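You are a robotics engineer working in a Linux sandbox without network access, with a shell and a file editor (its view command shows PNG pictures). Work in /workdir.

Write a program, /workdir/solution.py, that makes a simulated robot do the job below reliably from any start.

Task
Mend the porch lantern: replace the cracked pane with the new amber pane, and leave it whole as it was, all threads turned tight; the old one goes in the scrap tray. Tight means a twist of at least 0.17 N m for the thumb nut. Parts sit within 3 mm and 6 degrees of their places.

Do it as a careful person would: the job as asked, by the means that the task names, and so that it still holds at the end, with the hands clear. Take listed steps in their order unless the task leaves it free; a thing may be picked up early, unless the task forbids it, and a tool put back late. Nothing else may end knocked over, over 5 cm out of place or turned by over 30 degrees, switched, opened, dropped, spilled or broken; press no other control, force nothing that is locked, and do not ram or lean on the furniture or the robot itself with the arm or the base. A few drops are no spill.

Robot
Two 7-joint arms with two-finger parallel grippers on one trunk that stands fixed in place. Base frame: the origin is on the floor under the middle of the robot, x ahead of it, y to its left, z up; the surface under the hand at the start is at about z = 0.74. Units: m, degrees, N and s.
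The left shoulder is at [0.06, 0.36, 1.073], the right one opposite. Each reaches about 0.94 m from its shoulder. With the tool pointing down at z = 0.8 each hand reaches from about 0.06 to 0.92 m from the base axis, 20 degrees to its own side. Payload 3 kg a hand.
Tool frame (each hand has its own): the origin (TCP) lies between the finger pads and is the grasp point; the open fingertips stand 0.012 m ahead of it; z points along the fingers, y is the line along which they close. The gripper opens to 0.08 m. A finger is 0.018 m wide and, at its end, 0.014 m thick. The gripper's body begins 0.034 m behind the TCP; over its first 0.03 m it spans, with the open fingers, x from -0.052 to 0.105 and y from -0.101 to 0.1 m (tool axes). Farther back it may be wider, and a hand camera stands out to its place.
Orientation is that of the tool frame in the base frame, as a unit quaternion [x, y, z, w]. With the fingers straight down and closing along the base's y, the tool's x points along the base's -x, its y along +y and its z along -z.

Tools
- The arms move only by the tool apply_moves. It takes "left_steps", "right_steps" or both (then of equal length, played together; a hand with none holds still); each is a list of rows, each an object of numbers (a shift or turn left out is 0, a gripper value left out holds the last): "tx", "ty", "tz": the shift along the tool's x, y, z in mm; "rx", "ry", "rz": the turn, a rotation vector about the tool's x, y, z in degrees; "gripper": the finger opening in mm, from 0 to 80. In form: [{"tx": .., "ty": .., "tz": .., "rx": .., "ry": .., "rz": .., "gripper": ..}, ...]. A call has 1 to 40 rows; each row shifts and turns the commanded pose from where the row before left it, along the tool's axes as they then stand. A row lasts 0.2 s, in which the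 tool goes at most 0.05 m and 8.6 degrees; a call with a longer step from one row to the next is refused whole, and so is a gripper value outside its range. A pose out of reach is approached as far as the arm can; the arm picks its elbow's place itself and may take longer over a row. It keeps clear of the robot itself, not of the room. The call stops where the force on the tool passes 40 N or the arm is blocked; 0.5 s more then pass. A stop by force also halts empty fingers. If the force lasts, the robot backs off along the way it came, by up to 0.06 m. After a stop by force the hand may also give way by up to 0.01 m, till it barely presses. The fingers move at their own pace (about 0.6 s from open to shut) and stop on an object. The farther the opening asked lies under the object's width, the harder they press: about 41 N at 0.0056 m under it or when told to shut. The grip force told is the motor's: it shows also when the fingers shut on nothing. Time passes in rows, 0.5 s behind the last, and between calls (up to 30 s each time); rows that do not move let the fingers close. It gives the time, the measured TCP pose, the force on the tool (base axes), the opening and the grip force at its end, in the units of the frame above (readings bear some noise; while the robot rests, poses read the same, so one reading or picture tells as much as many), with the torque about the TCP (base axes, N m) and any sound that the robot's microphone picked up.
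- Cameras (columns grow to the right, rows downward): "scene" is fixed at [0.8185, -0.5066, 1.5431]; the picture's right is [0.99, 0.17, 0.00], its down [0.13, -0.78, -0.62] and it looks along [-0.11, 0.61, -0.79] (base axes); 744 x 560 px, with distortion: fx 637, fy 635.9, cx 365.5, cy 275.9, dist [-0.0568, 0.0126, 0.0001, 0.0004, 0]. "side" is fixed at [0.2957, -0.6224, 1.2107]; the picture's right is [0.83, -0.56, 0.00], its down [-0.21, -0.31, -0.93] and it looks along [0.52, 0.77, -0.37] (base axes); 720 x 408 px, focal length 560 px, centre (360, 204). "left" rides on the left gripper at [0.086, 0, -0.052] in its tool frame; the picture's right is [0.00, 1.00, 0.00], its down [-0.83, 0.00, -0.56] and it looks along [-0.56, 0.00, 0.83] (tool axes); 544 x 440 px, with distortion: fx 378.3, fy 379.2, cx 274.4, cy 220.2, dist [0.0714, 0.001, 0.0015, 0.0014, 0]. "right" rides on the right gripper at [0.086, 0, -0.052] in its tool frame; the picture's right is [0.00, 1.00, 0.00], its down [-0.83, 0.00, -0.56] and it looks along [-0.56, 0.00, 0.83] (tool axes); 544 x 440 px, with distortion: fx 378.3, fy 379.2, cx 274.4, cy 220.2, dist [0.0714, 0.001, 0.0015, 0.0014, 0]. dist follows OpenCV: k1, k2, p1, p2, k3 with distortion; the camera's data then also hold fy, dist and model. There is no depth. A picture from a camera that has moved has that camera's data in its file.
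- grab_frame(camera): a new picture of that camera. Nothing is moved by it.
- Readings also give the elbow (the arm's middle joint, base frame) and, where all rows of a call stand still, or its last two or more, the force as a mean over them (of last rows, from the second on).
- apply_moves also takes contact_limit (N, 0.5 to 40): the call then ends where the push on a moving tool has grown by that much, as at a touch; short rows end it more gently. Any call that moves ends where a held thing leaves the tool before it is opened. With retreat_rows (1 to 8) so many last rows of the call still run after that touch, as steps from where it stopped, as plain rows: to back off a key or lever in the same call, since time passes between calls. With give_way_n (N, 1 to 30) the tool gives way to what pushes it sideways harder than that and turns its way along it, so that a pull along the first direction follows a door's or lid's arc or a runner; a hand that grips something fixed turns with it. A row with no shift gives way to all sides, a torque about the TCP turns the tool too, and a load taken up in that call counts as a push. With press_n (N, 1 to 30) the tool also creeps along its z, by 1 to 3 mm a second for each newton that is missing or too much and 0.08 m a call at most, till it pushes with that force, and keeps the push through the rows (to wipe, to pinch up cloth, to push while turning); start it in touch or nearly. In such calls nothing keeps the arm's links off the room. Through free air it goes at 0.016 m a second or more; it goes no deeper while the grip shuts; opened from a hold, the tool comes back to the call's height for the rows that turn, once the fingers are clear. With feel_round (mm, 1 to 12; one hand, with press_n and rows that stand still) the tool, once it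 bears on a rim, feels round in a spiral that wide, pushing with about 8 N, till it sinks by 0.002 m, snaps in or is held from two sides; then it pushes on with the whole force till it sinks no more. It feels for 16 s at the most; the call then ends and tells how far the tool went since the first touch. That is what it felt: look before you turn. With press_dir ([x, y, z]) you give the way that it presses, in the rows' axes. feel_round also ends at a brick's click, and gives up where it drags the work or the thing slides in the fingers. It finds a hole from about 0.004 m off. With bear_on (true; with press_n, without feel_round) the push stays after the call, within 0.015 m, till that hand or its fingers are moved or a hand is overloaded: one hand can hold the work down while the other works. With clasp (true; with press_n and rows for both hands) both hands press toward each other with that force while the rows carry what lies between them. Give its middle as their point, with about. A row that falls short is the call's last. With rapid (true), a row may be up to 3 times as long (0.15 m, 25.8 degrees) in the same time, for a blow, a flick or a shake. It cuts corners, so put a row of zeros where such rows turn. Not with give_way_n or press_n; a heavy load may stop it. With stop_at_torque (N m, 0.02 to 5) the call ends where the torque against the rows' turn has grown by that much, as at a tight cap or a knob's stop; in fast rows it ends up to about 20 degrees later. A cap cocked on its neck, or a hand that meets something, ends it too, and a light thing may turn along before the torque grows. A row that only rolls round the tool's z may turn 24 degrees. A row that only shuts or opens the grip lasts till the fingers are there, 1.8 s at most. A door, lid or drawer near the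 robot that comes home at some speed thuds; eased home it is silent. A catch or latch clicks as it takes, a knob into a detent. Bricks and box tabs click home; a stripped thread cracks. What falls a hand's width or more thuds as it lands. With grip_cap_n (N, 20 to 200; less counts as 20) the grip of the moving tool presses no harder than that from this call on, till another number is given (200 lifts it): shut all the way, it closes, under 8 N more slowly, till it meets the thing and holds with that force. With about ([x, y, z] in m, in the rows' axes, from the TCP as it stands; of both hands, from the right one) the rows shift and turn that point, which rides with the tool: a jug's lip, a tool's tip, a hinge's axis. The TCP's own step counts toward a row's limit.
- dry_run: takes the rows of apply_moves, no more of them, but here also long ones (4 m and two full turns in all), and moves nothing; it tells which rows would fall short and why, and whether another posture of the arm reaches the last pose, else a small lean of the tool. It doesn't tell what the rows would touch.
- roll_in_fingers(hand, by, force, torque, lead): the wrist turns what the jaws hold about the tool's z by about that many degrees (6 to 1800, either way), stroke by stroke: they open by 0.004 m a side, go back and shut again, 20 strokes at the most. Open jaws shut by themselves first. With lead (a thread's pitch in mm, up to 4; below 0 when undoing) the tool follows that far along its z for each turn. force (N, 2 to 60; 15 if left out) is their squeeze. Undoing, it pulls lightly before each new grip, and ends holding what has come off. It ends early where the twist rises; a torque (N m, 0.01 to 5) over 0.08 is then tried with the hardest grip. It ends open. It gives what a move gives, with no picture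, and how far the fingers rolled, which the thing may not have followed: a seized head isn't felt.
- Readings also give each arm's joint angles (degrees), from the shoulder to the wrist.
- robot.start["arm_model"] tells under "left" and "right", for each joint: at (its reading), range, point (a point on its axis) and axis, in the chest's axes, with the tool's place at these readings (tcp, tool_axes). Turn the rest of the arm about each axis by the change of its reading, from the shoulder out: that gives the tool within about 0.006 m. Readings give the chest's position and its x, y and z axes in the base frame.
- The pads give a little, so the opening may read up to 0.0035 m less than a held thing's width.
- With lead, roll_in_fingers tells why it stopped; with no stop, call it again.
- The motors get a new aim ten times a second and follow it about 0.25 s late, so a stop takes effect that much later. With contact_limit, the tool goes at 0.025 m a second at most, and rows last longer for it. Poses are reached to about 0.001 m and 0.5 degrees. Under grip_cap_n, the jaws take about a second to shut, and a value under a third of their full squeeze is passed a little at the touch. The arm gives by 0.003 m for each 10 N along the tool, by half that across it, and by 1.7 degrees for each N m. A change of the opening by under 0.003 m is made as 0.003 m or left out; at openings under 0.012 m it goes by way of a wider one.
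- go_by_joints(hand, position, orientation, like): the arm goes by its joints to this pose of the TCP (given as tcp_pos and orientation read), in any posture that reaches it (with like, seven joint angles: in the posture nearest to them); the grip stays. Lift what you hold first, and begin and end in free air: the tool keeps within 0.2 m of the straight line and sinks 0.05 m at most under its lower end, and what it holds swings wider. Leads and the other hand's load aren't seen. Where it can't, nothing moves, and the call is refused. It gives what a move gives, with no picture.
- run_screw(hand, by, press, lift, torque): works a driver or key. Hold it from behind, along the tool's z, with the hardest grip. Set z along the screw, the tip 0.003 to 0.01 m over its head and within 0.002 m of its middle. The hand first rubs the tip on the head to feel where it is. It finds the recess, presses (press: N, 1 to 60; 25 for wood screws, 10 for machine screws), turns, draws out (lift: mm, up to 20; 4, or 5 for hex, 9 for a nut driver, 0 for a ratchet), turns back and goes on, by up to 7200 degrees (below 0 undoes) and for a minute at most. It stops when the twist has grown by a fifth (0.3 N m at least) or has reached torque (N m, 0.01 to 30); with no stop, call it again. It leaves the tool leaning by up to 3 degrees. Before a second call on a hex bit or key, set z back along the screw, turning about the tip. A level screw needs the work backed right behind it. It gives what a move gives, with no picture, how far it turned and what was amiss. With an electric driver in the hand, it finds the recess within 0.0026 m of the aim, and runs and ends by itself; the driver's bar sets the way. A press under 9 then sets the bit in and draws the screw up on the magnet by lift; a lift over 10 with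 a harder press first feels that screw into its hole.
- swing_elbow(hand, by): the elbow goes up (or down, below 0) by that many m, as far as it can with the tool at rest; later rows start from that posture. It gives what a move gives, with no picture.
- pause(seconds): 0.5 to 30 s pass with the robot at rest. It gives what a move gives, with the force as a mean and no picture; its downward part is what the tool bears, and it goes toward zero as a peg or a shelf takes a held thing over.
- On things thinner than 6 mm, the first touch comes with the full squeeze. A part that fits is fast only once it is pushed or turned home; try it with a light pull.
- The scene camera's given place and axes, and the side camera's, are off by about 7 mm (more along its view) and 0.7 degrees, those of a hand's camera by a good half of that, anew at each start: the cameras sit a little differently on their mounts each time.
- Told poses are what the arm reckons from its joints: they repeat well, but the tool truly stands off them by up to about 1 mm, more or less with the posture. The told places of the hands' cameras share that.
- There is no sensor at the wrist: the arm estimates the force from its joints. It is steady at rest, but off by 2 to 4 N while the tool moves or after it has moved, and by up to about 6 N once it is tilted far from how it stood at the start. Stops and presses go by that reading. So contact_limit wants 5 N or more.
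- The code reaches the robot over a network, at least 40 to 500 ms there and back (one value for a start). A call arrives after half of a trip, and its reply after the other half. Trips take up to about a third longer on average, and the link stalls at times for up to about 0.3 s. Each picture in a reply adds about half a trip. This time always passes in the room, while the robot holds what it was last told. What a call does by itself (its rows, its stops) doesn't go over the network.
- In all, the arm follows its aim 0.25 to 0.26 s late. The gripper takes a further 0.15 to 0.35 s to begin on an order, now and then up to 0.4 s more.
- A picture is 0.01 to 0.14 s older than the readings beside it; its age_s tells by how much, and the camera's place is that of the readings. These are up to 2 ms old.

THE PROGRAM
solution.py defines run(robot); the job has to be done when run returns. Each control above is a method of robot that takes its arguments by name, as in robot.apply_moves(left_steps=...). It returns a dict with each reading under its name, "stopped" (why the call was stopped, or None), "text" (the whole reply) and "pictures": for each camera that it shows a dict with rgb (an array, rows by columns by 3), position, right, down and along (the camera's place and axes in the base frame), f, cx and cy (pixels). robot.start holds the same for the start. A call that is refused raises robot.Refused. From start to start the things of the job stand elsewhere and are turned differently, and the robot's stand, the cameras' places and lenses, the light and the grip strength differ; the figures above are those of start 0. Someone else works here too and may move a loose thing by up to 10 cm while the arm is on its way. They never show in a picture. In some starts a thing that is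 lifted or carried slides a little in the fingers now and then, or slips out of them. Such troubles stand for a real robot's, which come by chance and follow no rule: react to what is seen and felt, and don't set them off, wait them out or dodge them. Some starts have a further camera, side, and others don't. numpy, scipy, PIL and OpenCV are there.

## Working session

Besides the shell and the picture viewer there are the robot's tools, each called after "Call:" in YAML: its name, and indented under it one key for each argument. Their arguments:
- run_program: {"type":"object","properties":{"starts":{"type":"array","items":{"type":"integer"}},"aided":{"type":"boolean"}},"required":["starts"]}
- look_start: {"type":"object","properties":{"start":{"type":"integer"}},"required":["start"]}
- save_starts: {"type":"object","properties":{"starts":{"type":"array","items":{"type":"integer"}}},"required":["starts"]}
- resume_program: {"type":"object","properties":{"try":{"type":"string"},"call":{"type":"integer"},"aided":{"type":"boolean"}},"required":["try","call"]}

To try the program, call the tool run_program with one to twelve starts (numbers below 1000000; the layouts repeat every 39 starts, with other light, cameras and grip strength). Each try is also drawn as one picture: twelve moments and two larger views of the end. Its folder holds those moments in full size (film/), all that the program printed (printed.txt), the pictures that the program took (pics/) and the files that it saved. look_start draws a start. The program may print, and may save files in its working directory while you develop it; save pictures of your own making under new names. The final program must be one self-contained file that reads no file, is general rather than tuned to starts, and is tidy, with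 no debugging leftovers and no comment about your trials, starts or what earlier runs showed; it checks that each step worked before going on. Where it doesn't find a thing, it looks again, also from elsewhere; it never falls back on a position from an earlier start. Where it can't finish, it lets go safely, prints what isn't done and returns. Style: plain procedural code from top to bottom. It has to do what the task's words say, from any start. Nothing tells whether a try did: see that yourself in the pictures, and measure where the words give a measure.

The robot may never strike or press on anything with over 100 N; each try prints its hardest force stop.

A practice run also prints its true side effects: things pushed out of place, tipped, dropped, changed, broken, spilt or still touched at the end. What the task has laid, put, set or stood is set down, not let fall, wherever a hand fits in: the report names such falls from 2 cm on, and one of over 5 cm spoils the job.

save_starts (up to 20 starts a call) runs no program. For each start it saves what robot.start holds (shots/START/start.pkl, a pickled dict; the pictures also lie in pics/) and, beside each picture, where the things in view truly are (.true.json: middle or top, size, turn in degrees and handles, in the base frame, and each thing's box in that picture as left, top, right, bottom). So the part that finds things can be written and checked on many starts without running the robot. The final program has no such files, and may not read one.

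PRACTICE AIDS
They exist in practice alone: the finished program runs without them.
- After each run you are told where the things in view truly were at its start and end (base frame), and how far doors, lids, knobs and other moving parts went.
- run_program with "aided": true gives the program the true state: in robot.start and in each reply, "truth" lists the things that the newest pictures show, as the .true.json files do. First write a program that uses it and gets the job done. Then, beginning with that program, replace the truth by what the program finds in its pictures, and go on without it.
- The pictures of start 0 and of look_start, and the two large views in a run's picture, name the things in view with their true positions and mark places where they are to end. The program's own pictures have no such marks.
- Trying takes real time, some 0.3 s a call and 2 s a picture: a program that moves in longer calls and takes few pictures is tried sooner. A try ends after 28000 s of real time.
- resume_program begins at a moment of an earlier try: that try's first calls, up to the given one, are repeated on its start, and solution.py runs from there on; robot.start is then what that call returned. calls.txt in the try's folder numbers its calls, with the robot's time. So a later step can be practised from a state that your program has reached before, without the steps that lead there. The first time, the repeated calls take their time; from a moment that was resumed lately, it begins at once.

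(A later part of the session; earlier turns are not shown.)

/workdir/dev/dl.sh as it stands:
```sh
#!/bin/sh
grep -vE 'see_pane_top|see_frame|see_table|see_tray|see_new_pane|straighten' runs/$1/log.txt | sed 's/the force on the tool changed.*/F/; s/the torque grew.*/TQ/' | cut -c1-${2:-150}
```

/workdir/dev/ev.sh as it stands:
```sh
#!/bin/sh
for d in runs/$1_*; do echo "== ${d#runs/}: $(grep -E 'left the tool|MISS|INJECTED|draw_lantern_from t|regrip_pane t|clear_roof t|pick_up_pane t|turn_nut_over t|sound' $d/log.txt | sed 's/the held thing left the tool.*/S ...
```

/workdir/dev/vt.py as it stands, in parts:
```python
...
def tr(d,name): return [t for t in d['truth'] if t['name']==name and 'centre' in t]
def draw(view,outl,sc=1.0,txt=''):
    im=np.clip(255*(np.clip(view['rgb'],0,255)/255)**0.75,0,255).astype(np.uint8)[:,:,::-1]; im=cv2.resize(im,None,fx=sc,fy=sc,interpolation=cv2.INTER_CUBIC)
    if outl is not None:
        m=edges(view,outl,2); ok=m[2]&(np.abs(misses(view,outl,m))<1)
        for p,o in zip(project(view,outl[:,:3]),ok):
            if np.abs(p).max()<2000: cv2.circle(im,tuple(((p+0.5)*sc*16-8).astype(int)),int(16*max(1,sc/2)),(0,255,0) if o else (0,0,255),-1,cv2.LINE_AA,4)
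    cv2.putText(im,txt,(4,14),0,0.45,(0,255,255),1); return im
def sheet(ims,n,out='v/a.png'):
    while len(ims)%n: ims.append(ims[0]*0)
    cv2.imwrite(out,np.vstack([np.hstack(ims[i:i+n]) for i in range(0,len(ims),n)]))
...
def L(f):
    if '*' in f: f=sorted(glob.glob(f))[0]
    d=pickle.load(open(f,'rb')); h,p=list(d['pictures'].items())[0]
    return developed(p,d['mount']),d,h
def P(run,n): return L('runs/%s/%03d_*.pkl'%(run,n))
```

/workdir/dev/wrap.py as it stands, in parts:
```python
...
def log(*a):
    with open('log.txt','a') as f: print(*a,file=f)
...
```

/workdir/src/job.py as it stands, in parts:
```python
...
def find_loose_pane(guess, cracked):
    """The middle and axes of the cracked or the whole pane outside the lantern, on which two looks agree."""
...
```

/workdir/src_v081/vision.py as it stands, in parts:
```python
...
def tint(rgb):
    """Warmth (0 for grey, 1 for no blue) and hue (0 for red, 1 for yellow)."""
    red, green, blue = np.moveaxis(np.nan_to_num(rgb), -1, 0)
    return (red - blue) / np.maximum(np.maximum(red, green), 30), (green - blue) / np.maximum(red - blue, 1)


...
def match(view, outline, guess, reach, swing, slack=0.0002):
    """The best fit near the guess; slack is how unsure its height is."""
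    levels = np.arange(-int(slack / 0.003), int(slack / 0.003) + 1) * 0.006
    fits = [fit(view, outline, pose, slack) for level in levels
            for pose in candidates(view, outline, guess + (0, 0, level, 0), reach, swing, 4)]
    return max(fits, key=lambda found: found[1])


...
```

Call:
run_program:
  starts: [155,156,157,158,159,160,161,162,163,164,165,166]
  aided: true

```text
start 155: the program ran to its end; ended at 1470 s after 793 calls; force stops 0; side effects: none; picture: runs/087_start155/film.png
truly, at the start (base frame, m): amber pane middle [0.832, 0.153, 0.807], turned 16.0 degrees; amber pane middle [0.728, -0.051, 0.817], turned 0.0 degrees; amber pane middle [0.728, 0.041, 0.817], turned -180.0 degrees; lantern roof middle [0.728, -0.005, 0.905], turned -90.0 degrees; thumb nut middle [0.682, 0.041, 0.889], turned -90.0 degrees; thumb nut middle [0.774, -0.051, 0.889], turned -90.0 degrees; cracked pane middle [0.682, -0.005, 0.817], turned -90.0 degrees; scrap tray top [0.758, -0.24, 0.744], turned -90.0 degrees; pine blank middle [0.748, 0.283, 0.749], turned 0.0 degrees; scrap tray middle [0.758, -0.24, 0.752], turned -90.0 degrees; aluminum fence middle [0.748, 0.367, 0.766], turned 0.0 degrees; stop peg middle [0.708, 0.418, 0.767], turned -90.0 degrees; lantern frame middle [0.728, -0.005, 0.815], turned -90.0 degrees; star knob middle [0.62, 0.495, 0.752], turned 90.0 degrees; peg holder middle [0.748, 0.39, 0.75], turned -90.0 degrees
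truly, at the end (base frame, m): amber pane middle [0.681, -0.004, 0.817], turned 90.0 degrees; amber pane middle [0.728, 0.042, 0.817], turned 180.0 degrees; lantern roof middle [0.728, -0.004, 0.905], turned -90.0 degrees; thumb nut middle [0.682, 0.042, 0.889], turned 110.0 degrees; thumb nut middle [0.773, -0.05, 0.889], turned 75.0 degrees; cracked pane middle [0.775, -0.241, 0.745], turned 90.0 degrees; scrap tray top [0.758, -0.24, 0.744], turned -90.0 degrees; star knob middle [0.62, 0.495, 0.752], turned 90.0 degrees
The lantern is mended.
clock 1470.0 pics 126 cpu 101

start 156: the program ran to its end; ended at 1418 s after 753 calls; force stops 0; side effects: lantern cracked was dropped, not set down; picture: runs/087_start156/film.png
truly, at the start (base frame, m): amber pane middle [0.752, 0.181, 0.807], turned 36.0 degrees; amber pane middle [0.728, -0.001, 0.817], turned 0.0 degrees; amber pane middle [0.728, 0.091, 0.817], turned -180.0 degrees; lantern roof middle [0.728, 0.045, 0.905], turned -90.0 degrees; thumb nut middle [0.682, 0.091, 0.889], turned -90.0 degrees; thumb nut middle [0.774, -0.001, 0.889], turned -90.0 degrees; cracked pane middle [0.682, 0.045, 0.817], turned -90.0 degrees; scrap tray top [0.768, -0.101, 0.744], turned 95.0 degrees; pane stand middle [0.75, 0.184, 0.755], turned 36.0 degrees; pine blank middle [0.748, 0.333, 0.749], turned 0.0 degrees; aluminum fence middle [0.748, 0.417, 0.766], turned 0.0 degrees; lantern frame middle [0.728, 0.045, 0.815], turned -90.0 degrees; stop peg middle [0.708, 0.468, 0.767], turned -90.0 degrees; peg holder middle [0.748, 0.44, 0.75], turned -90.0 degrees; stop peg middle [0.788, 0.468, 0.767], turned -90.0 degrees; star knob middle [0.62, 0.545, 0.752], turned 90.0 degrees
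truly, at the end (base frame, m): amber pane middle [0.682, 0.045, 0.817], turned 90.0 degrees; lantern roof middle [0.728, 0.045, 0.905], turned -90.0 degrees; thumb nut middle [0.682, 0.091, 0.889], turned 100.0 degrees; thumb nut middle [0.774, -0.001, 0.889], turned 136.0 degrees; cracked pane middle [0.751, -0.1, 0.745], turned 95.0 degrees; scrap tray top [0.768, -0.101, 0.744], turned 95.0 degrees
The lantern is mended.
clock 1417.9 pics 126 cpu 95

start 157: the program ran to its end; ended at 1185 s after 551 calls; force stops 0; side effects: lantern frame was pushed out of place; picture: runs/087_start157/film.png
truly, at the start (base frame, m): amber pane middle [0.634, 0.169, 0.807], turned -22.0 degrees; amber pane middle [0.678, -0.001, 0.817], turned 0.0 degrees; amber pane middle [0.678, 0.091, 0.817], turned -180.0 degrees; lantern roof middle [0.678, 0.045, 0.905], turned -90.0 degrees; thumb nut middle [0.632, 0.091, 0.889], turned -90.0 degrees; thumb nut middle [0.724, -0.001, 0.889], turned -90.0 degrees; cracked pane middle [0.632, 0.045, 0.817], turned -90.0 degrees; scrap tray top [0.708, -0.19, 0.744], turned -90.0 degrees; pane stand middle [0.635, 0.171, 0.755], turned -22.0 degrees; pine blank middle [0.698, 0.333, 0.749], turned 0.0 degrees; scrap tray middle [0.708, -0.19, 0.752], turned -90.0 degrees; lantern frame middle [0.678, 0.045, 0.815], turned -90.0 degrees; aluminum fence middle [0.698, 0.417, 0.766], turned 0.0 degrees; stop peg middle [0.658, 0.468, 0.767], turned -90.0 degrees; peg holder middle [0.698, 0.44, 0.75], turned -90.0 degrees
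truly, at the end (base frame, m): amber pane middle [0.445, 0.135, 0.817], turned -79.0 degrees; amber pane middle [0.39, 0.172, 0.817], turned -168.0 degrees; amber pane middle [0.354, 0.116, 0.817], turned -78.0 degrees; amber pane middle [0.408, 0.081, 0.817], turned 12.0 degrees; lantern roof middle [0.398, -0.128, 0.766], turned -62.0 degrees; thumb nut middle [0.433, 0.266, 0.747], turned -158.0 degrees; thumb nut middle [0.374, 0.221, 0.747], turned -158.0 degrees; cracked pane middle [0.724, -0.2, 0.745], turned 95.0 degrees; scrap tray top [0.707, -0.2, 0.744], turned -85.0 degrees; star knob middle [0.57, 0.545, 0.752], turned 90.0 degrees; stop peg middle [0.658, 0.468, 0.767], turned -90.0 degrees
Stopped, as a dropped part stands where it cannot be laid flat. Not done: put roof on, put nuts on, put lantern back
clock 1184.7 pics 106 cpu 141

start 158: the program ran to its end; ended at 1419 s after 751 calls; force stops 0; side effects: none; picture: runs/087_start158/film.png
truly, at the start (base frame, m): amber pane middle [0.672, 0.105, 0.807], turned 5.0 degrees; amber pane middle [0.778, -0.101, 0.817], turned 0.0 degrees; amber pane middle [0.778, -0.009, 0.817], turned -180.0 degrees; lantern roof middle [0.778, -0.055, 0.905], turned -90.0 degrees; thumb nut middle [0.732, -0.009, 0.889], turned -90.0 degrees; thumb nut middle [0.824, -0.101, 0.889], turned -90.0 degrees; cracked pane middle [0.732, -0.055, 0.817], turned -90.0 degrees; scrap tray top [0.808, -0.29, 0.744], turned -90.0 degrees; pane stand middle [0.672, 0.108, 0.755], turned 5.0 degrees; pine blank middle [0.798, 0.233, 0.749], turned 0.0 degrees; lantern frame middle [0.778, -0.055, 0.815], turned -90.0 degrees; aluminum fence middle [0.798, 0.317, 0.766], turned 0.0 degrees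; stop peg middle [0.758, 0.368, 0.767], turned -90.0 degrees; peg holder middle [0.798, 0.34, 0.75], turned -90.0 degrees; stop peg middle [0.838, 0.368, 0.767], turned -90.0 degrees
truly, at the end (base frame, m): amber pane middle [0.731, -0.056, 0.817], turned 90.0 degrees; amber pane middle [0.777, -0.009, 0.817], turned -180.0 degrees; lantern roof middle [0.778, -0.055, 0.905], turned -90.0 degrees; thumb nut middle [0.731, -0.009, 0.889], turned 112.0 degrees; thumb nut middle [0.824, -0.101, 0.889], turned 80.0 degrees; cracked pane middle [0.825, -0.293, 0.745], turned -90.0 degrees; scrap tray top [0.808, -0.29, 0.744], turned -90.0 degrees
The lantern is mended.
clock 1419.3 pics 122 cpu 100

start 159: the program ran to its end; ended at 1144 s after 461 calls; force stops 0; side effects: lantern frame was pushed out of place; picture: runs/087_start159/film.png
truly, at the start (base frame, m): amber pane middle [0.722, 0.176, 0.807], turned 35.0 degrees; amber pane middle [0.678, -0.001, 0.817], turned 0.0 degrees; amber pane middle [0.678, 0.091, 0.817], turned -180.0 degrees; lantern roof middle [0.678, 0.045, 0.905], turned -90.0 degrees; thumb nut middle [0.632, 0.091, 0.889], turned -90.0 degrees; thumb nut middle [0.724, -0.001, 0.889], turned -90.0 degrees; cracked pane middle [0.632, 0.045, 0.817], turned -90.0 degrees; scrap tray top [0.708, -0.19, 0.744], turned -90.0 degrees; aluminum fence middle [0.698, 0.417, 0.766], turned 0.0 degrees; pine blank middle [0.698, 0.333, 0.749], turned 0.0 degrees; stop peg middle [0.658, 0.468, 0.767], turned -90.0 degrees; scrap tray middle [0.708, -0.19, 0.752], turned -90.0 degrees; pane stand middle [0.72, 0.178, 0.755], turned 35.0 degrees
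truly, at the end (base frame, m): amber pane middle [0.684, 0.23, 0.76], turned 35.0 degrees; amber pane middle [0.446, 0.073, 0.817], turned -178.0 degrees; amber pane middle [0.401, 0.025, 0.817], turned -89.0 degrees; amber pane middle [0.448, -0.02, 0.817], turned 2.0 degrees; lantern roof middle [0.369, -0.159, 0.767], turned 94.0 degrees; thumb nut middle [0.433, 0.266, 0.747], turned -158.0 degrees; thumb nut middle [0.375, 0.222, 0.747], turned -158.0 degrees; cracked pane middle [0.725, -0.195, 0.745], turned -90.0 degrees; scrap tray top [0.708, -0.19, 0.744], turned -90.0 degrees; star knob middle [0.57, 0.545, 0.752], turned 90.0 degrees; stop peg middle [0.658, 0.468, 0.767], turned -90.0 degrees
Stopped, as the dropped pane is not to be seen. Not done: fit new pane, put roof on, put nuts on, put lantern back
clock 1143.6 pics 94 cpu 85

start 160: the program ran to its end; ended at 1151 s after 552 calls; force stops 1, the hardest at 40 N; side effects: lantern frame was pushed out of place; picture: runs/087_start160/film.png
truly, at the start (base frame, m): amber pane middle [0.705, 0.166, 0.807], turned 18.0 degrees; amber pane middle [0.728, -0.001, 0.817], turned 0.0 degrees; amber pane middle [0.728, 0.091, 0.817], turned -180.0 degrees; lantern roof middle [0.728, 0.045, 0.905], turned -90.0 degrees; thumb nut middle [0.682, 0.091, 0.889], turned -90.0 degrees; thumb nut middle [0.774, -0.001, 0.889], turned -90.0 degrees; cracked pane middle [0.682, 0.045, 0.817], turned -90.0 degrees; scrap tray top [0.758, -0.19, 0.744], turned -90.0 degrees; pane stand middle [0.704, 0.169, 0.755], turned 18.0 degrees; pine blank middle [0.748, 0.333, 0.749], turned 0.0 degrees; aluminum fence middle [0.748, 0.417, 0.766], turned 0.0 degrees; stop peg middle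 [0.708, 0.468, 0.767], turned -90.0 degrees; peg holder middle [0.748, 0.44, 0.75], turned -90.0 degrees; star knob middle [0.62, 0.545, 0.752], turned 90.0 degrees; lantern frame middle [0.728, 0.045, 0.815], turned -90.0 degrees; stop peg middle [0.788, 0.468, 0.767], turned -90.0 degrees
truly, at the end (base frame, m): amber pane middle [0.682, 0.23, 0.76], turned 18.0 degrees; amber pane middle [0.491, 0.072, 0.817], turned -177.0 degrees; amber pane middle [0.447, 0.024, 0.817], turned -87.0 degrees; amber pane middle [0.496, -0.02, 0.817], turned 3.0 degrees; lantern roof middle [0.41, -0.154, 0.767], turned 95.0 degrees; thumb nut middle [0.599, 0.064, 0.747], turned 68.0 degrees; thumb nut middle [0.48, 0.257, 0.747], turned 140.0 degrees; cracked pane middle [0.774, -0.192, 0.745], turned 90.0 degrees; scrap tray top [0.758, -0.19, 0.744], turned -90.0 degrees; star knob middle [0.62, 0.545, 0.752], turned 90.0 degrees
Stopped, as the dropped pane is not to be seen. Not done: fit new pane, put roof on, put nuts on, put lantern back
clock 1150.5 pics 116 cpu 100

start 161: the program ran to its end; ended at 1744 s after 945 calls; force stops 0; side effects: lantern cracked was dropped, not set down; picture: runs/087_start161/film.png
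truly, at the start (base frame, m): amber pane middle [0.755, 0.154, 0.807], turned 2.0 degrees; amber pane middle [0.678, -0.001, 0.817], turned 0.0 degrees; amber pane middle [0.678, 0.091, 0.817], turned -180.0 degrees; lantern roof middle [0.678, 0.045, 0.905], turned -90.0 degrees; thumb nut middle [0.632, 0.091, 0.889], turned -90.0 degrees; thumb nut middle [0.724, -0.001, 0.889], turned -90.0 degrees; cracked pane middle [0.632, 0.045, 0.817], turned -90.0 degrees; scrap tray top [0.708, -0.19, 0.744], turned -90.0 degrees; scrap tray middle [0.708, -0.19, 0.752], turned -90.0 degrees; pine blank middle [0.698, 0.333, 0.749], turned 0.0 degrees; lantern frame middle [0.678, 0.045, 0.815], turned -90.0 degrees; aluminum fence middle [0.698, 0.417, 0.766], turned 0.0 degrees; stop peg middle [0.658, 0.468, 0.767], turned -90.0 degrees; pane stand middle [0.755, 0.157, 0.755], turned 2.0 degrees
truly, at the end (base frame, m): amber pane middle [0.633, 0.045, 0.817], turned 90.0 degrees; amber pane middle [0.679, 0.091, 0.817], turned -180.0 degrees; lantern roof middle [0.679, 0.045, 0.905], turned -90.0 degrees; thumb nut middle [0.633, 0.091, 0.889], turned -124.0 degrees; thumb nut middle [0.725, -0.001, 0.889], turned 139.0 degrees; cracked pane middle [0.687, -0.182, 0.757], turned 85.0 degrees; scrap tray top [0.708, -0.19, 0.744], turned -90.0 degrees
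The lantern is mended.
clock 1744.0 pics 168 cpu 111

start 162: the program ran to its end; ended at 1402 s after 750 calls; force stops 0; side effects: none; picture: runs/087_start162/film.png
truly, at the start (base frame, m): amber pane middle [0.831, 0.263, 0.807], turned 2.0 degrees; amber pane middle [0.778, 0.049, 0.817], turned 0.0 degrees; amber pane middle [0.778, 0.141, 0.817], turned -180.0 degrees; lantern roof middle [0.778, 0.095, 0.905], turned -90.0 degrees; thumb nut middle [0.732, 0.141, 0.889], turned -90.0 degrees; thumb nut middle [0.824, 0.049, 0.889], turned -90.0 degrees; cracked pane middle [0.732, 0.095, 0.817], turned -90.0 degrees; scrap tray top [0.808, -0.14, 0.744], turned -90.0 degrees; scrap tray middle [0.808, -0.14, 0.752], turned -90.0 degrees; lantern frame middle [0.778, 0.095, 0.815], turned -90.0 degrees; pane stand middle [0.83, 0.266, 0.755], turned 2.0 degrees; pine blank middle [0.798, 0.383, 0.749], turned 0.0 degrees; aluminum fence middle [0.798, 0.467, 0.766], turned 0.0 degrees
truly, at the end (base frame, m): amber pane middle [0.732, 0.095, 0.817], turned 90.0 degrees; amber pane middle [0.778, 0.049, 0.817], turned 0.0 degrees; lantern roof middle [0.778, 0.095, 0.905], turned -90.0 degrees; thumb nut middle [0.732, 0.141, 0.889], turned 96.0 degrees; thumb nut middle [0.825, 0.049, 0.889], turned 64.0 degrees; cracked pane middle [0.825, -0.141, 0.745], turned 90.0 degrees; scrap tray top [0.808, -0.14, 0.744], turned -90.0 degrees; star knob middle [0.67, 0.595, 0.752], turned 90.0 degrees
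The lantern is mended.
clock 1402.3 pics 125 cpu 99

start 163: the program ran to its end; ended at 1571 s after 757 calls; force stops 0; side effects: lantern cracked was dropped, not set down; picture: runs/087_start163/film.png
truly, at the start (base frame, m): amber pane middle [0.766, 0.242, 0.807], turned 3.0 degrees; amber pane middle [0.678, -0.001, 0.817], turned 0.0 degrees; amber pane middle [0.678, 0.091, 0.817], turned -180.0 degrees; lantern roof middle [0.678, 0.045, 0.905], turned -90.0 degrees; thumb nut middle [0.632, 0.091, 0.889], turned -90.0 degrees; thumb nut middle [0.724, -0.001, 0.889], turned -90.0 degrees; cracked pane middle [0.632, 0.045, 0.817], turned -90.0 degrees; scrap tray top [0.708, -0.19, 0.744], turned -90.0 degrees; aluminum fence middle [0.698, 0.417, 0.766], turned 0.0 degrees; pine blank middle [0.698, 0.333, 0.749], turned 0.0 degrees; stop peg middle [0.658, 0.468, 0.767], turned -90.0 degrees; peg holder middle [0.698, 0.44, 0.75], turned -90.0 degrees; stop peg middle [0.738, 0.468, 0.767], turned -90.0 degrees; pane stand middle [0.766, 0.245, 0.755], turned 3.0 degrees; star knob middle [0.57, 0.545, 0.752], turned 90.0 degrees; scrap tray middle [0.708, -0.19, 0.752], turned -90.0 degrees
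truly, at the end (base frame, m): amber pane middle [0.632, 0.045, 0.817], turned 90.0 degrees; amber pane middle [0.678, -0.002, 0.817], turned 0.0 degrees; lantern roof middle [0.678, 0.045, 0.905], turned -90.0 degrees; thumb nut middle [0.632, 0.091, 0.889], turned -22.0 degrees; thumb nut middle [0.724, -0.001, 0.889], turned 50.0 degrees; cracked pane middle [0.691, -0.193, 0.745], turned 90.0 degrees; scrap tray top [0.708, -0.19, 0.744], turned -90.0 degrees; star knob middle [0.57, 0.545, 0.752], turned 90.0 degrees; stop peg middle [0.658, 0.468, 0.767], turned -90.0 degrees
The lantern is mended.
clock 1571.1 pics 132 cpu 99

start 164: the program ran to its end; ended at 1528 s after 828 calls; force stops 1, the hardest at 40 N; side effects: none; picture: runs/087_start164/film.png
truly, at the start (base frame, m): amber pane middle [0.652, 0.191, 0.807], turned -16.0 degrees; amber pane middle [0.678, -0.051, 0.817], turned 0.0 degrees; amber pane middle [0.724, -0.005, 0.817], turned 90.0 degrees; amber pane middle [0.678, 0.041, 0.817], turned -180.0 degrees; lantern roof middle [0.678, -0.005, 0.905], turned -90.0 degrees; thumb nut middle [0.632, 0.041, 0.889], turned -90.0 degrees; thumb nut middle [0.724, -0.051, 0.889], turned -90.0 degrees; cracked pane middle [0.632, -0.005, 0.817], turned -90.0 degrees; scrap tray top [0.708, -0.24, 0.744], turned -90.0 degrees; pane stand middle [0.653, 0.194, 0.755], turned -16.0 degrees; aluminum fence middle [0.698, 0.367, 0.766], turned 0.0 degrees; pine blank middle [0.698, 0.283, 0.749], turned 0.0 degrees; stop peg middle [0.658, 0.418, 0.767], turned -90.0 degrees; peg holder middle [0.698, 0.39, 0.75], turned -90.0 degrees; stop peg middle [0.738, 0.418, 0.767], turned -90.0 degrees; star knob middle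 [0.57, 0.495, 0.752], turned 90.0 degrees
truly, at the end (base frame, m): amber pane middle [0.632, -0.004, 0.817], turned 90.0 degrees; amber pane middle [0.724, -0.004, 0.817], turned 90.0 degrees; amber pane middle [0.678, 0.043, 0.817], turned 180.0 degrees; lantern roof middle [0.678, -0.004, 0.905], turned -90.0 degrees; thumb nut middle [0.632, 0.042, 0.889], turned 54.0 degrees; thumb nut middle [0.724, -0.05, 0.889], turned 51.0 degrees; cracked pane middle [0.725, -0.241, 0.745], turned 90.0 degrees; scrap tray top [0.708, -0.24, 0.744], turned -90.0 degrees
The lantern is mended.
clock 1528.3 pics 135 cpu 101

start 165: the program ran to its end; ended at 754 s after 338 calls; force stops 0; side effects: lantern frame was pushed out of place; picture: runs/087_start165/film.png
truly, at the start (base frame, m): amber pane middle [0.727, 0.18, 0.807], turned 26.0 degrees; amber pane middle [0.678, -0.001, 0.817], turned 0.0 degrees; amber pane middle [0.678, 0.091, 0.817], turned -180.0 degrees; lantern roof middle [0.678, 0.045, 0.905], turned -90.0 degrees; thumb nut middle [0.632, 0.091, 0.889], turned -90.0 degrees; thumb nut middle [0.724, -0.001, 0.889], turned -90.0 degrees; cracked pane middle [0.632, 0.045, 0.817], turned -90.0 degrees; scrap tray top [0.708, -0.19, 0.744], turned -90.0 degrees; scrap tray middle [0.708, -0.19, 0.752], turned -90.0 degrees; lantern frame middle [0.678, 0.045, 0.815], turned -90.0 degrees; lantern leaflet middle [0.93, -0.07, 0.873], turned -92.0 degrees; aluminum fence middle [0.698, 0.417, 0.766], turned 0.0 degrees; pine blank middle [0.698, 0.333, 0.749], turned 0.0 degrees; stop peg middle [0.658, 0.468, 0.767], turned -90.0 degrees; pane stand middle [0.725, 0.182, 0.755], turned 26.0 degrees; peg holder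 middle [0.698, 0.44, 0.75], turned -90.0 degrees
truly, at the end (base frame, m): amber pane middle [0.727, 0.18, 0.807], turned 26.0 degrees; amber pane middle [0.445, 0.174, 0.817], turned 180.0 degrees; amber pane middle [0.398, 0.127, 0.817], turned -90.0 degrees; amber pane middle [0.444, 0.081, 0.817], turned 0.0 degrees; lantern roof middle [0.495, -0.023, 0.766], turned -72.0 degrees; thumb nut middle [0.432, 0.267, 0.747], turned 158.0 degrees; thumb nut middle [0.377, 0.223, 0.747], turned 173.0 degrees; cracked pane middle [0.491, 0.127, 0.817], turned 90.0 degrees; scrap tray top [0.708, -0.19, 0.744], turned -90.0 degrees; star knob middle [0.57, 0.545, 0.752], turned 90.0 degrees
Stopped, as a dropped part stands where it cannot be laid flat. Not done: take roof off, scrap old pane, fit new pane, put roof on, put nuts on, put lantern back
clock 753.9 pics 68 cpu 174

start 166: the program ran to its end; ended at 884 s after 417 calls; force stops 0; side effects: lantern cracked on the floor; lantern frame was pushed out of place; picture: runs/087_start166/film.png
truly, at the start (base frame, m): amber pane middle [0.828, 0.26, 0.807], turned 1.0 degrees; amber pane middle [0.778, 0.049, 0.817], turned 0.0 degrees; amber pane middle [0.778, 0.141, 0.817], turned -180.0 degrees; lantern roof middle [0.778, 0.095, 0.905], turned -90.0 degrees; thumb nut middle [0.732, 0.141, 0.889], turned -90.0 degrees; thumb nut middle [0.824, 0.049, 0.889], turned -90.0 degrees; cracked pane middle [0.732, 0.095, 0.817], turned -90.0 degrees; scrap tray top [0.808, -0.14, 0.744], turned -90.0 degrees; stop peg middle [0.758, 0.518, 0.767], turned -90.0 degrees; aluminum fence middle [0.798, 0.467, 0.766], turned 0.0 degrees; star knob middle [0.67, 0.595, 0.752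], turned 90.0 degrees; pine blank middle [0.798, 0.383, 0.749], turned 0.0 degrees; peg holder middle [0.798, 0.49, 0.75], turned -90.0 degrees
truly, at the end (base frame, m): amber pane middle [0.828, 0.26, 0.807], turned 1.0 degrees; amber pane middle [0.539, 0.119, 0.817], turned -177.0 degrees; amber pane middle [0.494, 0.071, 0.817], turned -87.0 degrees; amber pane middle [0.543, 0.026, 0.817], turned 3.0 degrees; lantern roof middle [0.464, -0.114, 0.767], turned 93.0 degrees; thumb nut middle [0.547, 0.227, 0.747], turned 179.0 degrees; thumb nut middle [0.533, 0.31, 0.747], turned 158.0 degrees; cracked pane middle [0.413, -0.509, 0.001], turned -38.0 degrees; scrap tray top [0.808, -0.14, 0.744], turned -90.0 degrees; star knob middle [0.67, 0.595, 0.752], turned 90.0 degrees
Stopped, as the dropped pane is not to be seen. Not done: scrap old pane, fit new pane, put roof on, put nuts on, put lantern back
clock 884.3 pics 84 cpu 64
```

```bash
cd /workdir && sh dev/ev.sh 087; for s in 157 165; do echo "=== $s"; sh dev/dl.sh 087_start$s 140 | sed -n '/INJECTED roof/,$p' | grep -vE 'None' | tail -24; done
```

```text
== 087_start155: INJECTED roof t580 [0.4150 -0.2102 0.8460];INJECTED roof t799 [0.4359 -0.1565 0.9602];
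== 087_start156: INJECTED pane t611 [0.7949 -0.0979 0.8914]; > pick_up_pane t630 [0.7949 -0.0979 0.8914] True; grasp MISS t858 [0.5552 0.2544 0.8152] w0.0435;
== 087_start157: INJECTED pane t627 [0.5688 -0.1164 0.9506]; > pick_up_pane t643 [0.5688 -0.1164 0.9506] True;INJECTED pane t870 [0.5163 0.0267 1.0202]; > regrip_pane t930 right 0.101;INJECTED roof t1050 [0.3621 -0.1596 0.8302];INJECTED roof t1084 [0.3945 -0.0528 0.9598]; > draw_lantern_from t1098 [0.3867 -0.1127 0.7400 -62.1] (0,; > draw_lantern_from t1162 [0.3864 -0.1122 0.7871 -61.8 0.18;
== 087_start158: INJECTED pane t602 [0.6679 -0.2413 0.9329]; > pick_up_pane t617 [0.6679 -0.2413 0.9329] True;
== 087_start159:  ! t725 r [0.5722 -0.1164 0.9506] y90 w0.0 SLIP; > pick_up_pane t743 [0.5722 -0.1164 0.9506] True;INJECTED pane t993 [0.7259 0.1707 0.9033]; > pick_up_pane t1033 [0.7259 0.1707 0.9033] False;
== 087_start160:  ! t355 l [0.5191 0.0899 0.9594] y37 w0.0 SLIP; > clear_roof t358; ! t514 l [0.4827 0.2662 0.9597] y-0 w0.0 SLIP; > clear_roof t517; ! t567 r [0.4138 -0.1592 0.8662] y66 w0.0228 SLIP; ! t622 r [0.5397 0.0285 0.9204] y93 w0.0 SLIP; ! t655 r [0.6161 -0.1664 0.9212] y90 w0.0 SLIP; > pick_up_pane t670 [0.6161 -0.1664 0.9212] True;INJECTED pane t797 [0.5927 -0.2314 0.9097]; > pick_up_pane t812 [0.5927 -0.2314 0.9097] True;INJECTED pane t1002 [0.7061 0.1608 0.9027]; > pick_up_pane t1039 [0.7061 0.1608 0.9027] False;
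== 087_start161: INJECTED nut t487 [0.3980 0.0695 0.9604]; > clear_roof t489;INJECTED pane t680 [0.4966 0.0483 1.0229];INJECTED pane t715 [0.6526 -0.1904 0.9097]; > pick_up_pane t732 [0.6526 -0.1904 0.9097] True; ! t1210 l [0.4333 0.1380 0.9598] y-9 w0.0 SLIP; > clear_roof t1210;INJECTED nut t1331 [0.4320 0.1718 0.8725]; > clear_roof t1334; ! t1385 l [0.4344 0.2654 0.7962] y-0 w0.0 SLIP; > clear_roof t1387;
== 087_start162:  grasp MISS t802 [0.4744 0.2647 0.7949] w0.0439;
== 087_start163: INJECTED nut t360 [0.4779 0.0351 0.9598]; > clear_roof t362;INJECTED roof t644 [0.3633 -0.1605 0.8838];INJECTED pane t709 [0.6253 -0.1889 0.9097]; > pick_up_pane t727 [0.6253 -0.1889 0.9097] True;INJECTED roof t908 [0.3629 -0.1641 0.9606];
== 087_start164: INJECTED nut t343 [0.4454 0.1576 0.9607]; > clear_roof t345;INJECTED roof t548 [0.3636 -0.2102 0.7843]; > turn_nut_over t1177 True;
== 087_start165: INJECTED nut t483 [0.3766 0.2228 0.7849]; > clear_roof t486; ! t530 r [0.3972 -0.0813 0.9597] y66 w0.0 SLIP; > draw_lantern_from t556 [0.3556 -0.1360 0.7867 6.8 0.8981 ;INJECTED pane t637 [0.3747 -0.1499 1.0295]; ! t725 r [0.4822 -0.1371 0.8931] y-2 w0.0 SLIP; > draw_lantern_from t732 [0.4838 -0.0084 0.7400 -72.2] (0,9;
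== 087_start166: INJECTED nut t338 [0.5477 0.2257 0.9592]; > clear_roof t341;INJECTED pane t612 [0.6683 0.0785 1.0295]; > pick_up_pane t630 [0.6683 0.0785 1.0295] True; ! t787 r [0.5395 -0.2356 0.9108] y-10 w0.0 SLIP; > pick_up_pane t803 [0.6228 -0.2138 0.9104] True;
=== 157
INJECTED roof t1050 [0.3621 -0.1596 0.8302]
 see_roof #94 [0.3608 -0.1611 0.7400 -178.1] q0.89 T:roof d[-2.2, -1.1] z0.767 y92 t0
 see_roof #95 [0.3611 -0.1608 0.7401 -178.2] q0.84 T:roof d[-1.9, -0.8] z0.767 y92 t0
 see_roof #97 [0.3615 -0.1605 0.7406 -178.3] q0.90 T:roof d[-1.5, -0.5] z0.767 y92 t0
 grasp ok t1080 [0.3617 -0.1609 0.7790] w0.033
INJECTED roof t1084 [0.3945 -0.0528 0.9598]
 see_upturned_roof #99 [0.3867 -0.1127 0.7865 -62.1 -0.1852 137.4] T:roof d[-11.3, 15.3] z0.766 y-62 t138
 > draw_lantern_from t1098 [0.3867 -0.1127 0.7400 -62.1] (0,90,180,270)
  grasp ok t1120 [0.4102 0.0736 0.8596] w0.0023
 see_upturned_roof #102 [0.3863 -0.1122 0.7871 -61.7 0.2940 137.3] T:roof d[-11.7, 15.8] z0.766 y-62 t138
 free_place #103 [0.4367 -0.2721]
 > park_roof t1146 [0.4367 -0.2721]
  see_upturned_roof #104 [0.3864 -0.1128 0.7877 -61.8 0.1745 137.4] T:roof d[-11.6, 15.2] z0.766 y-62 t138
  see_upturned_roof #105 [0.3864 -0.1122 0.7871 -61.8 0.1809 137.4] T:roof d[-11.6, 15.8] z0.766 y-62 t138
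  > turn_roof_over t1162 [0.3864 -0.1122 0.7871 -61.8 0.1809 137.4] [0.4367 -0.2721]
   > draw_lantern_from t1162 [0.3864 -0.1122 0.7871 -61.8 0.1809 137.4] (0,90,180,270)
> withdraw t1178
=== 165
```

```bash
cd /workdir && sh dev/dl.sh 087_start165 150 | sed -n '/> take_roof_off/,$p' | grep -vE 'None' ; echo ==== 166; sh dev/dl.sh 087_start166 150 | sed -n '/> scrap_old_pane/,$p' | grep -vE 'None|see_loose_panes #.* \(\)' | tail -32; python3 - <<'E'
exec(open('dev/vt.py').read())
for run in ('087_start159','087_start160'):
    fs=sorted(glob.glob('runs/%s/*find_loose_pane.pkl'%run))[-9:]
    ims=[]
    for f in fs[:2]:
        v,d,h=L(f); ims.append(draw(v,None,1.0,f[9:22])); print([ (t['centre'],t['tilt'],t['yaw']) for t in tr(d,'amber pane') if t['centre'][0]>0.6])
    globals().setdefault('A',[]).extend(ims)
v,d,h=P('087_start161',int(sorted(glob.glob('runs/087_start161/*lies_in*'))[-1].split('/')[-1][:3])); A.append(draw(v,None,1.0,'161')); print(tr(d,'cracked pane'))
v,d,h=L(sorted(glob.glob('runs/087_start166/*find_loose_pane.pkl'))[-9]); A.append(draw(v,None,1.0,'166'))
sheet(A,2)
E
```

```text
> take_roof_off t498
 see_roof #49 [0.4444 0.0277 0.8782 -180.2] q0.96 T:roof d[-0.6, 0.7] z0.905 y90 t0
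 free_place #50 [0.3632 -0.1590]
 > park_roof t510 [0.3632 -0.1590]
  see_roof #51 [0.4444 0.0278 0.8782 -180.2] q0.93 T:roof d[-0.6, 0.8] z0.905 y90 t0
  see_roof #52 [0.4443 0.0277 0.8783 -180.2] q0.92 T:roof d[-0.7, 0.7] z0.905 y90 t0
  grasp ok t527 [0.4446 0.0274 0.9158] w0.0328
   ! t530 r [0.3972 -0.0813 0.9597] y66 w0.0 the held thing left the tool; the commanded pose is 
  set_down #52 False
  see_upturned_roof #54 [0.3554 -0.1361 0.7861 7.1 1.2500 137.9] T:roof d[-20.6, -2.1] z0.766 y-84 t138
  see_upturned_roof #55 [0.3556 -0.1360 0.7867 6.8 0.8981 137.8] T:roof d[-20.4, -2.0] z0.766 y-84 t138
  > turn_roof_over t556 [0.3556 -0.1360 0.7867 6.8 0.8981 137.8] [0.3632 -0.1590]
   > draw_lantern_from t556 [0.3556 -0.1360 0.7867 6.8 0.8981 137.8] (0,90,180,270)
    grasp ok t580 [0.4446 0.0739 0.8590] w0.0025
  see_upturned_roof #58 [0.3561 -0.1361 0.7860 7.1 1.1945 137.9] T:roof d[-19.9, -2.1] z0.766 y-84 t138
  see_upturned_roof #59 [0.3555 -0.1360 0.7865 6.7 0.7956 137.8] T:roof d[-20.5, -2.0] z0.766 y-84 t138
  > turn_roof_over t607 [0.3555 -0.1360 0.7865 6.7 0.7956 137.8] [0.3632 -0.1590]
   grasp ok t631 [0.3989 -0.1317 0.8224] w0.0143
INJECTED pane t637 [0.3747 -0.1499 1.0295]
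  see_upturned_roof #64 [0.4812 -0.1828 0.7881 87.1 -1.7785 137.2] T:roof d[-2.8, -20.8] z0.766 y-91 t138
  see_upturned_roof #65 [0.4811 -0.1810 0.7898 89.3 0.6929 137.6] T:roof d[-2.9, -19.0] z0.766 y-91 t138
  > turn_roof_over t699 [0.4811 -0.1810 0.7898 89.3 0.6929 137.6] [0.3632 -0.1590]
   grasp ok t722 [0.4828 -0.1358 0.8253] w0.0134
   ! t725 r [0.4822 -0.1371 0.8931] y-2 w0.0 the held thing left the tool; the commanded pose is 
  see_upturned_roof #67 [0.4838 -0.0084 0.7936 -72.2 -0.0763 138.0] T:roof d[-11.2, 14.6] z0.766 y-72 t138
  > draw_lantern_from t732 [0.4838 -0.0084 0.7400 -72.2] (0,90,180,270)
> withdraw t748
==== 166
 fetch_pane #60 [0.0000 0.0000 0.1010]
 lies_in_tray #61 False q0.60
 > fetch_pane t618 [0.6683 0.0785 1.0295] True
  > pick_up_pane t630 [0.6683 0.0785 1.0295] True
   > find_loose_pane t641 [0.6683 0.0785 1.0295] True
    see_loose_panes #65 ([0.7354 0.0802 0.7411 -130.1 124.4 0.0585])
    see_loose_panes #66 ([0.8201 0.2777 0.7711 -134.0 -118.0 -38.3],[0.7343 0.0808 0.7416 -124.3 -129.9 0.3493])
    see_cracks #66 0.1379
   find_loose_pane #66 ([0.7343 0.0808 0.7416],[-0.0445 0.9990 -0.0054 0.9990 0.0445 -0.0002 0.0000 -0.0054 -1.0000])
   see_flat_pane #67 [0.7346 0.0805 0.7401 2.3] q1.00 T:pane d[-1.4, -0.5] z0.741 y92 t90
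   > slide_pane t665 [0.7346 0.0805 0.8780] [0.6700 -0.0285] 182.5 -40 70
    ! t677 l [0.7344 0.0807 0.7551] y-177 w0.0695 F
   see_flat_pane #68 [0.6715 -0.0306 0.7401 -37.6] q1.00 T:pane d[-1.5, -0.6] z0.741 y53 t90
   > slide_pane t699 [0.6715 -0.0306 0.8780] [0.6406 -0.0581] 142.2 -14.25 70
    ! t714 r [0.6714 -0.0308 0.7553] y142 w0.0704 F
   see_flat_pane #69 [0.6425 -0.0569 0.7402 -51.1] q1.00 T:pane d[-1.5, -0.9] z0.741 y39 t90
   > slide_pane t719 [0.6425 -0.0569 0.7402] [0.6268 -0.2133] 128.7 -48.85 70
    ! t731 r [0.6434 -0.0566 0.7555] y129 w0.0704 F
   see_flat_pane #70 [0.6281 -0.2136 0.7402 79.9] q1.00 T:pane d[-0.9, -0.6] z0.741 y-10 t90
   > slide_pane t741 [0.6281 -0.2136 0.7402] [0.5268 -0.2883] 107.3 0.06412 70
    ! t755 r [0.6280 -0.2139 0.7555] y107 w0.0704 F
   see_flat_pane #71 [0.5297 -0.2871 0.7402 79.8] q1.00 T:pane d[-0.3, -1.1] z0.741 y-10 t90
   > scoop_pane t765 [0.5297 -0.2871 0.7402 79.8]
    ! t787 r [0.5395 -0.2356 0.9108] y-10 w0.0 the held thing left the tool; the commanded pose is 
   scoop_pane #71 [0.0000 0.0000 0.0970]
  pick_up_pane #71 [0.0000 0.0000 0.0970]
 fetch_pane #71 [0.0000 0.0000 0.0970]
 lies_in_tray #72 False q0.57
 > fetch_pane t794 [0.6228 -0.2138 0.9104] True
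  > pick_up_pane t803 [0.6228 -0.2138 0.9104] True
   > find_loose_pane t814 [0.6228 -0.2138 0.9104] True
> withdraw t880
[([0.684, 0.23, 0.76], 109, 35.0)]
[([0.684, 0.23, 0.76], 109, 35.0)]
[([0.682, 0.23, 0.76], 108, 18.0)]
[([0.682, 0.23, 0.76], 108, 18.0)]
[{'name': 'cracked pane', 'centre': [0.687, -0.182, 0.757], 'size': [0.083, 0.003, 0.119], 'yaw': 85.0, 'tilt': 100, 'foot_top_z': [0.744, 0.769]}]
```

View /workdir/v/a.png

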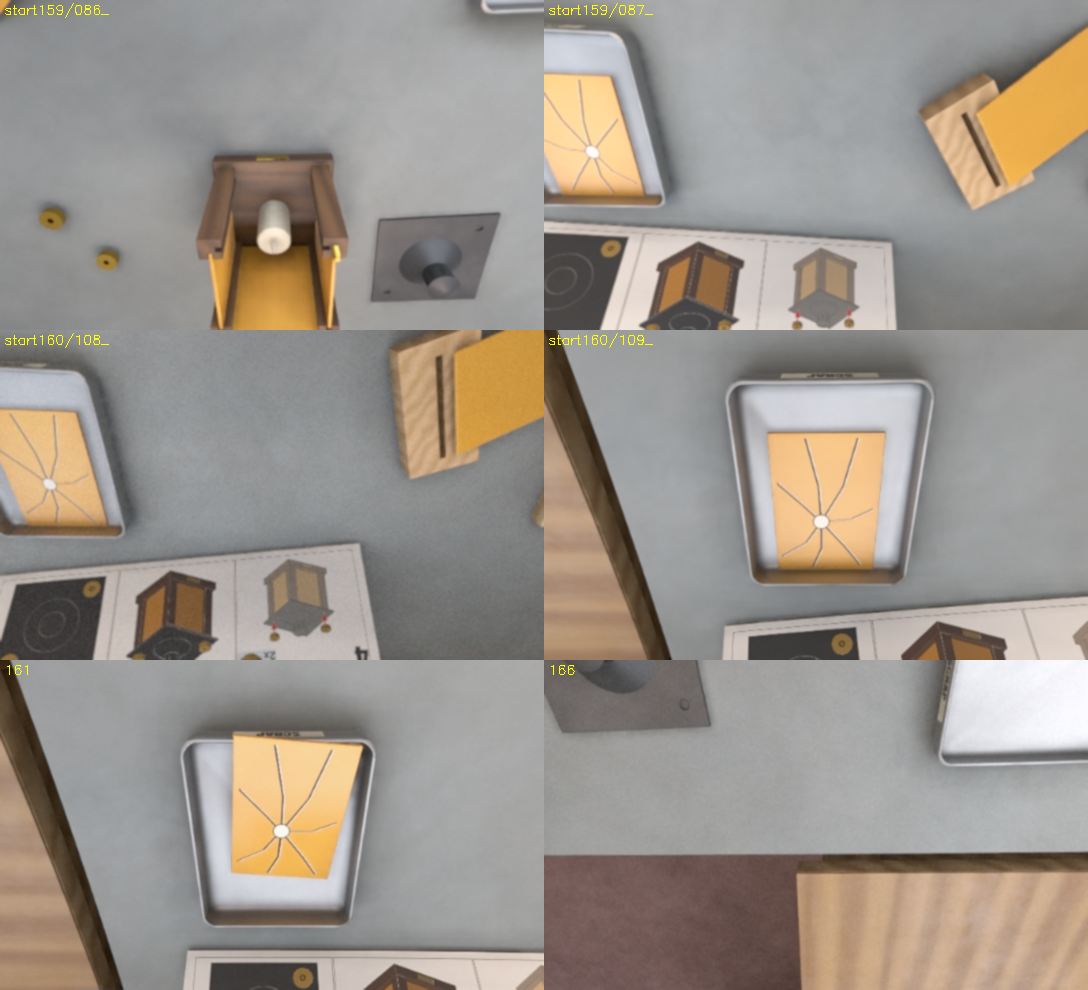

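```bash
cd /workdir && python3 - <<'E'
import glob,re
for f in sorted(glob.glob('runs/0[5-8]*/log.txt')):
    L=open(f).read().split('\n')
    for i,l in enumerate(L):
        if 'left the tool' in l:
            for m in L[i+1:i+40]:
                if 'grasp ok' in m or 'scoop' in m or 'INJECT' in m: break
                if re.search(r'lies_in_tray #\d+ True|pane_is_seated #\d+ True|> put_nuts_on',m): print(f[5:17],l.strip()[:45],'->',m.strip()[:30]); break
E
for s in 159 160; do sh dev/dl.sh 087_start$s 150 | tac | sed '/INJECTED/q' | tac | grep -v 'see_loose_panes #.* ()$' | head -14; done
python3 - <<'E'
exec(open('dev/vt.py').read())
A=[]
for run,ns in (('087_start159',(83,84)),('087_start160',(105,106))):
  for n in ns:
    v,d,h=P(run,n)
    warmth, hue = tint(v["rgb"])
    amber = (warmth > 0.36) & (hue > 0.4) & (warmth * v["rgb"][..., 0] > 0.5 * np.median(v["rgb"]))
    im=draw(v,None,1.0,run[4:]+' %d'%n); c=cv2.findContours(amber.astype(np.uint8),cv2.RETR_EXTERNAL,cv2.CHAIN_APPROX_NONE)[0]; cv2.drawContours(im,c,-1,(255,0,0),1); A.append(im)
sheet(A,2)
E
```

```text
INJECTED pane t993 [0.7259 0.1707 0.9033]
 take_new_pane #77 [-0.0001 -0.0002 0.0961]
 held_pane #77 None
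  see_cracks #79 None
 pane_is_seated #79 False
 > fetch_pane t1014 [0.7259 0.1707 0.9033] False
  see_cracks #82 None
  > pick_up_pane t1033 [0.7259 0.1707 0.9033] False
   > find_loose_pane t1046 [0.7259 0.1707 0.9033] False
    see_loose_panes #87 ([0.7248 -0.1903 0.7514 -125.5 -127.5 -12.3])
    see_loose_panes #89 ([0.7287 -0.1933 0.7419 -0.5581 -0.9880 -90.1])
    see_loose_panes #90 ([0.7282 -0.1942 0.7418 -127.0 -126.7 -1.0881])
    see_cracks #90 0.08321
> withdraw t1137
INJECTED pane t1002 [0.7061 0.1608 0.9027]
 take_new_pane #98 [-0.0001 0.0010 0.0942]
 held_pane #98 None
  see_cracks #100 None
 pane_is_seated #100 False
 > fetch_pane t1022 [0.7061 0.1608 0.9027] False
  see_cracks #103 None
  > pick_up_pane t1039 [0.7061 0.1608 0.9027] False
   > find_loose_pane t1050 [0.7061 0.1608 0.9027] False
    see_loose_panes #108 ([0.7737 -0.1906 0.7459 -126.3 -127.1 -5.7])
    see_loose_panes #109 ([0.7749 -0.1918 0.7413 -127.5 -127.3 -0.2830])
    see_cracks #109 0.1085
    see_loose_panes #110 ([0.7757 -0.1911 0.7419 -127.3 127.7 -1.4039])
    see_loose_panes #111 ([0.7748 -0.1917 0.7413 -127.3 -127.4 0.0463])
```

View /workdir/v/a.png

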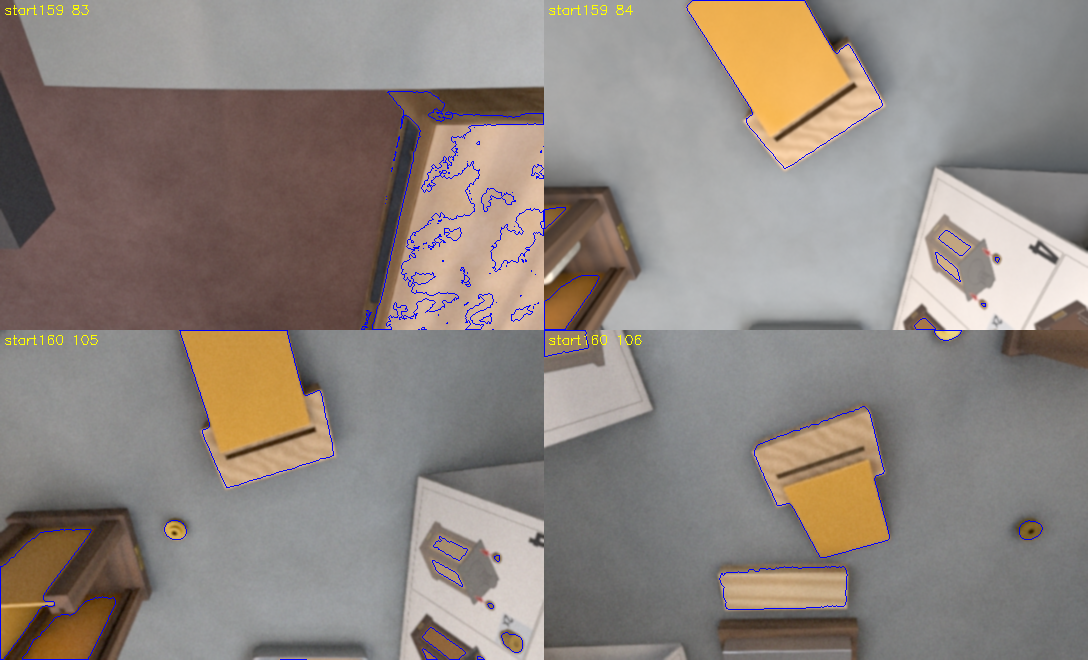

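```bash
cd /workdir && python3 - <<'E'
import glob,re,collections
n=0;C=collections.Counter(); rows=[]
for f in sorted(glob.glob('runs/0[4-8]*/log.txt')):
    T=open(f).read()
    if '> bring_lantern_near' not in T: continue
    n+=1; step=''; k=0
    for l in T.split('\n'):
        m=re.match(r'> (\w+)',l)
        if m: step=m.group(1)
        if 'left the tool' in l:
            C[step]+=1; k+=1
            if 'pane' in step: rows.append(f[5:17]+' '+step[:5]+' '+l.strip()[2:38])
    C['slips=%d'%min(k,4)]+=1
print(n,C); print('\n'.join(rows))
E
```

```text
118 Counter({'slips=0': 78, 'put_nuts_on': 25, 'take_nuts_off': 20, 'slips=1': 19, 'slips=2': 13, 'put_roof_on': 10, 'scrap_old_pane': 10, 'take_roof_off': 6, 'fit_new_pane': 5, 'slips=3': 4, 'slips=4': 4})
056_start50/ fit_n t730 l [0.5764 0.0262 1.0311] y-89 w
056_start53/ fit_n t726 l [0.5761 0.0330 1.0293] y-88 w
060_start77/ scrap t618 r [0.6188 -0.2366 0.9098] y90 w
061_start93/ fit_n t672 l [0.5745 0.0304 1.0288] y-89 w
068_start101 scrap t647 r [0.6547 -0.2419 0.9097] y90 w
068_start99/ scrap t552 r [0.6223 -0.0245 0.9734] y90 w
071_start116 scrap t572 r [0.6186 -0.1737 0.9454] y90 w
071_start116 scrap t712 r [0.5699 -0.3138 0.9106] y-10 
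081_start135 fit_n t743 l [0.5748 0.0787 1.0275] y-89 w
081_start135 fit_n t999 r [0.4885 0.0722 1.0267] y91 w0
081_start139 scrap t662 r [0.5709 -0.0770 0.9449] y91 w
087_start159 scrap t725 r [0.5722 -0.1164 0.9506] y90 w
087_start160 scrap t622 r [0.5397 0.0285 0.9204] y93 w0
087_start160 scrap t655 r [0.6161 -0.1664 0.9212] y90 w
087_start166 scrap t787 r [0.5395 -0.2356 0.9108] y-10 
```

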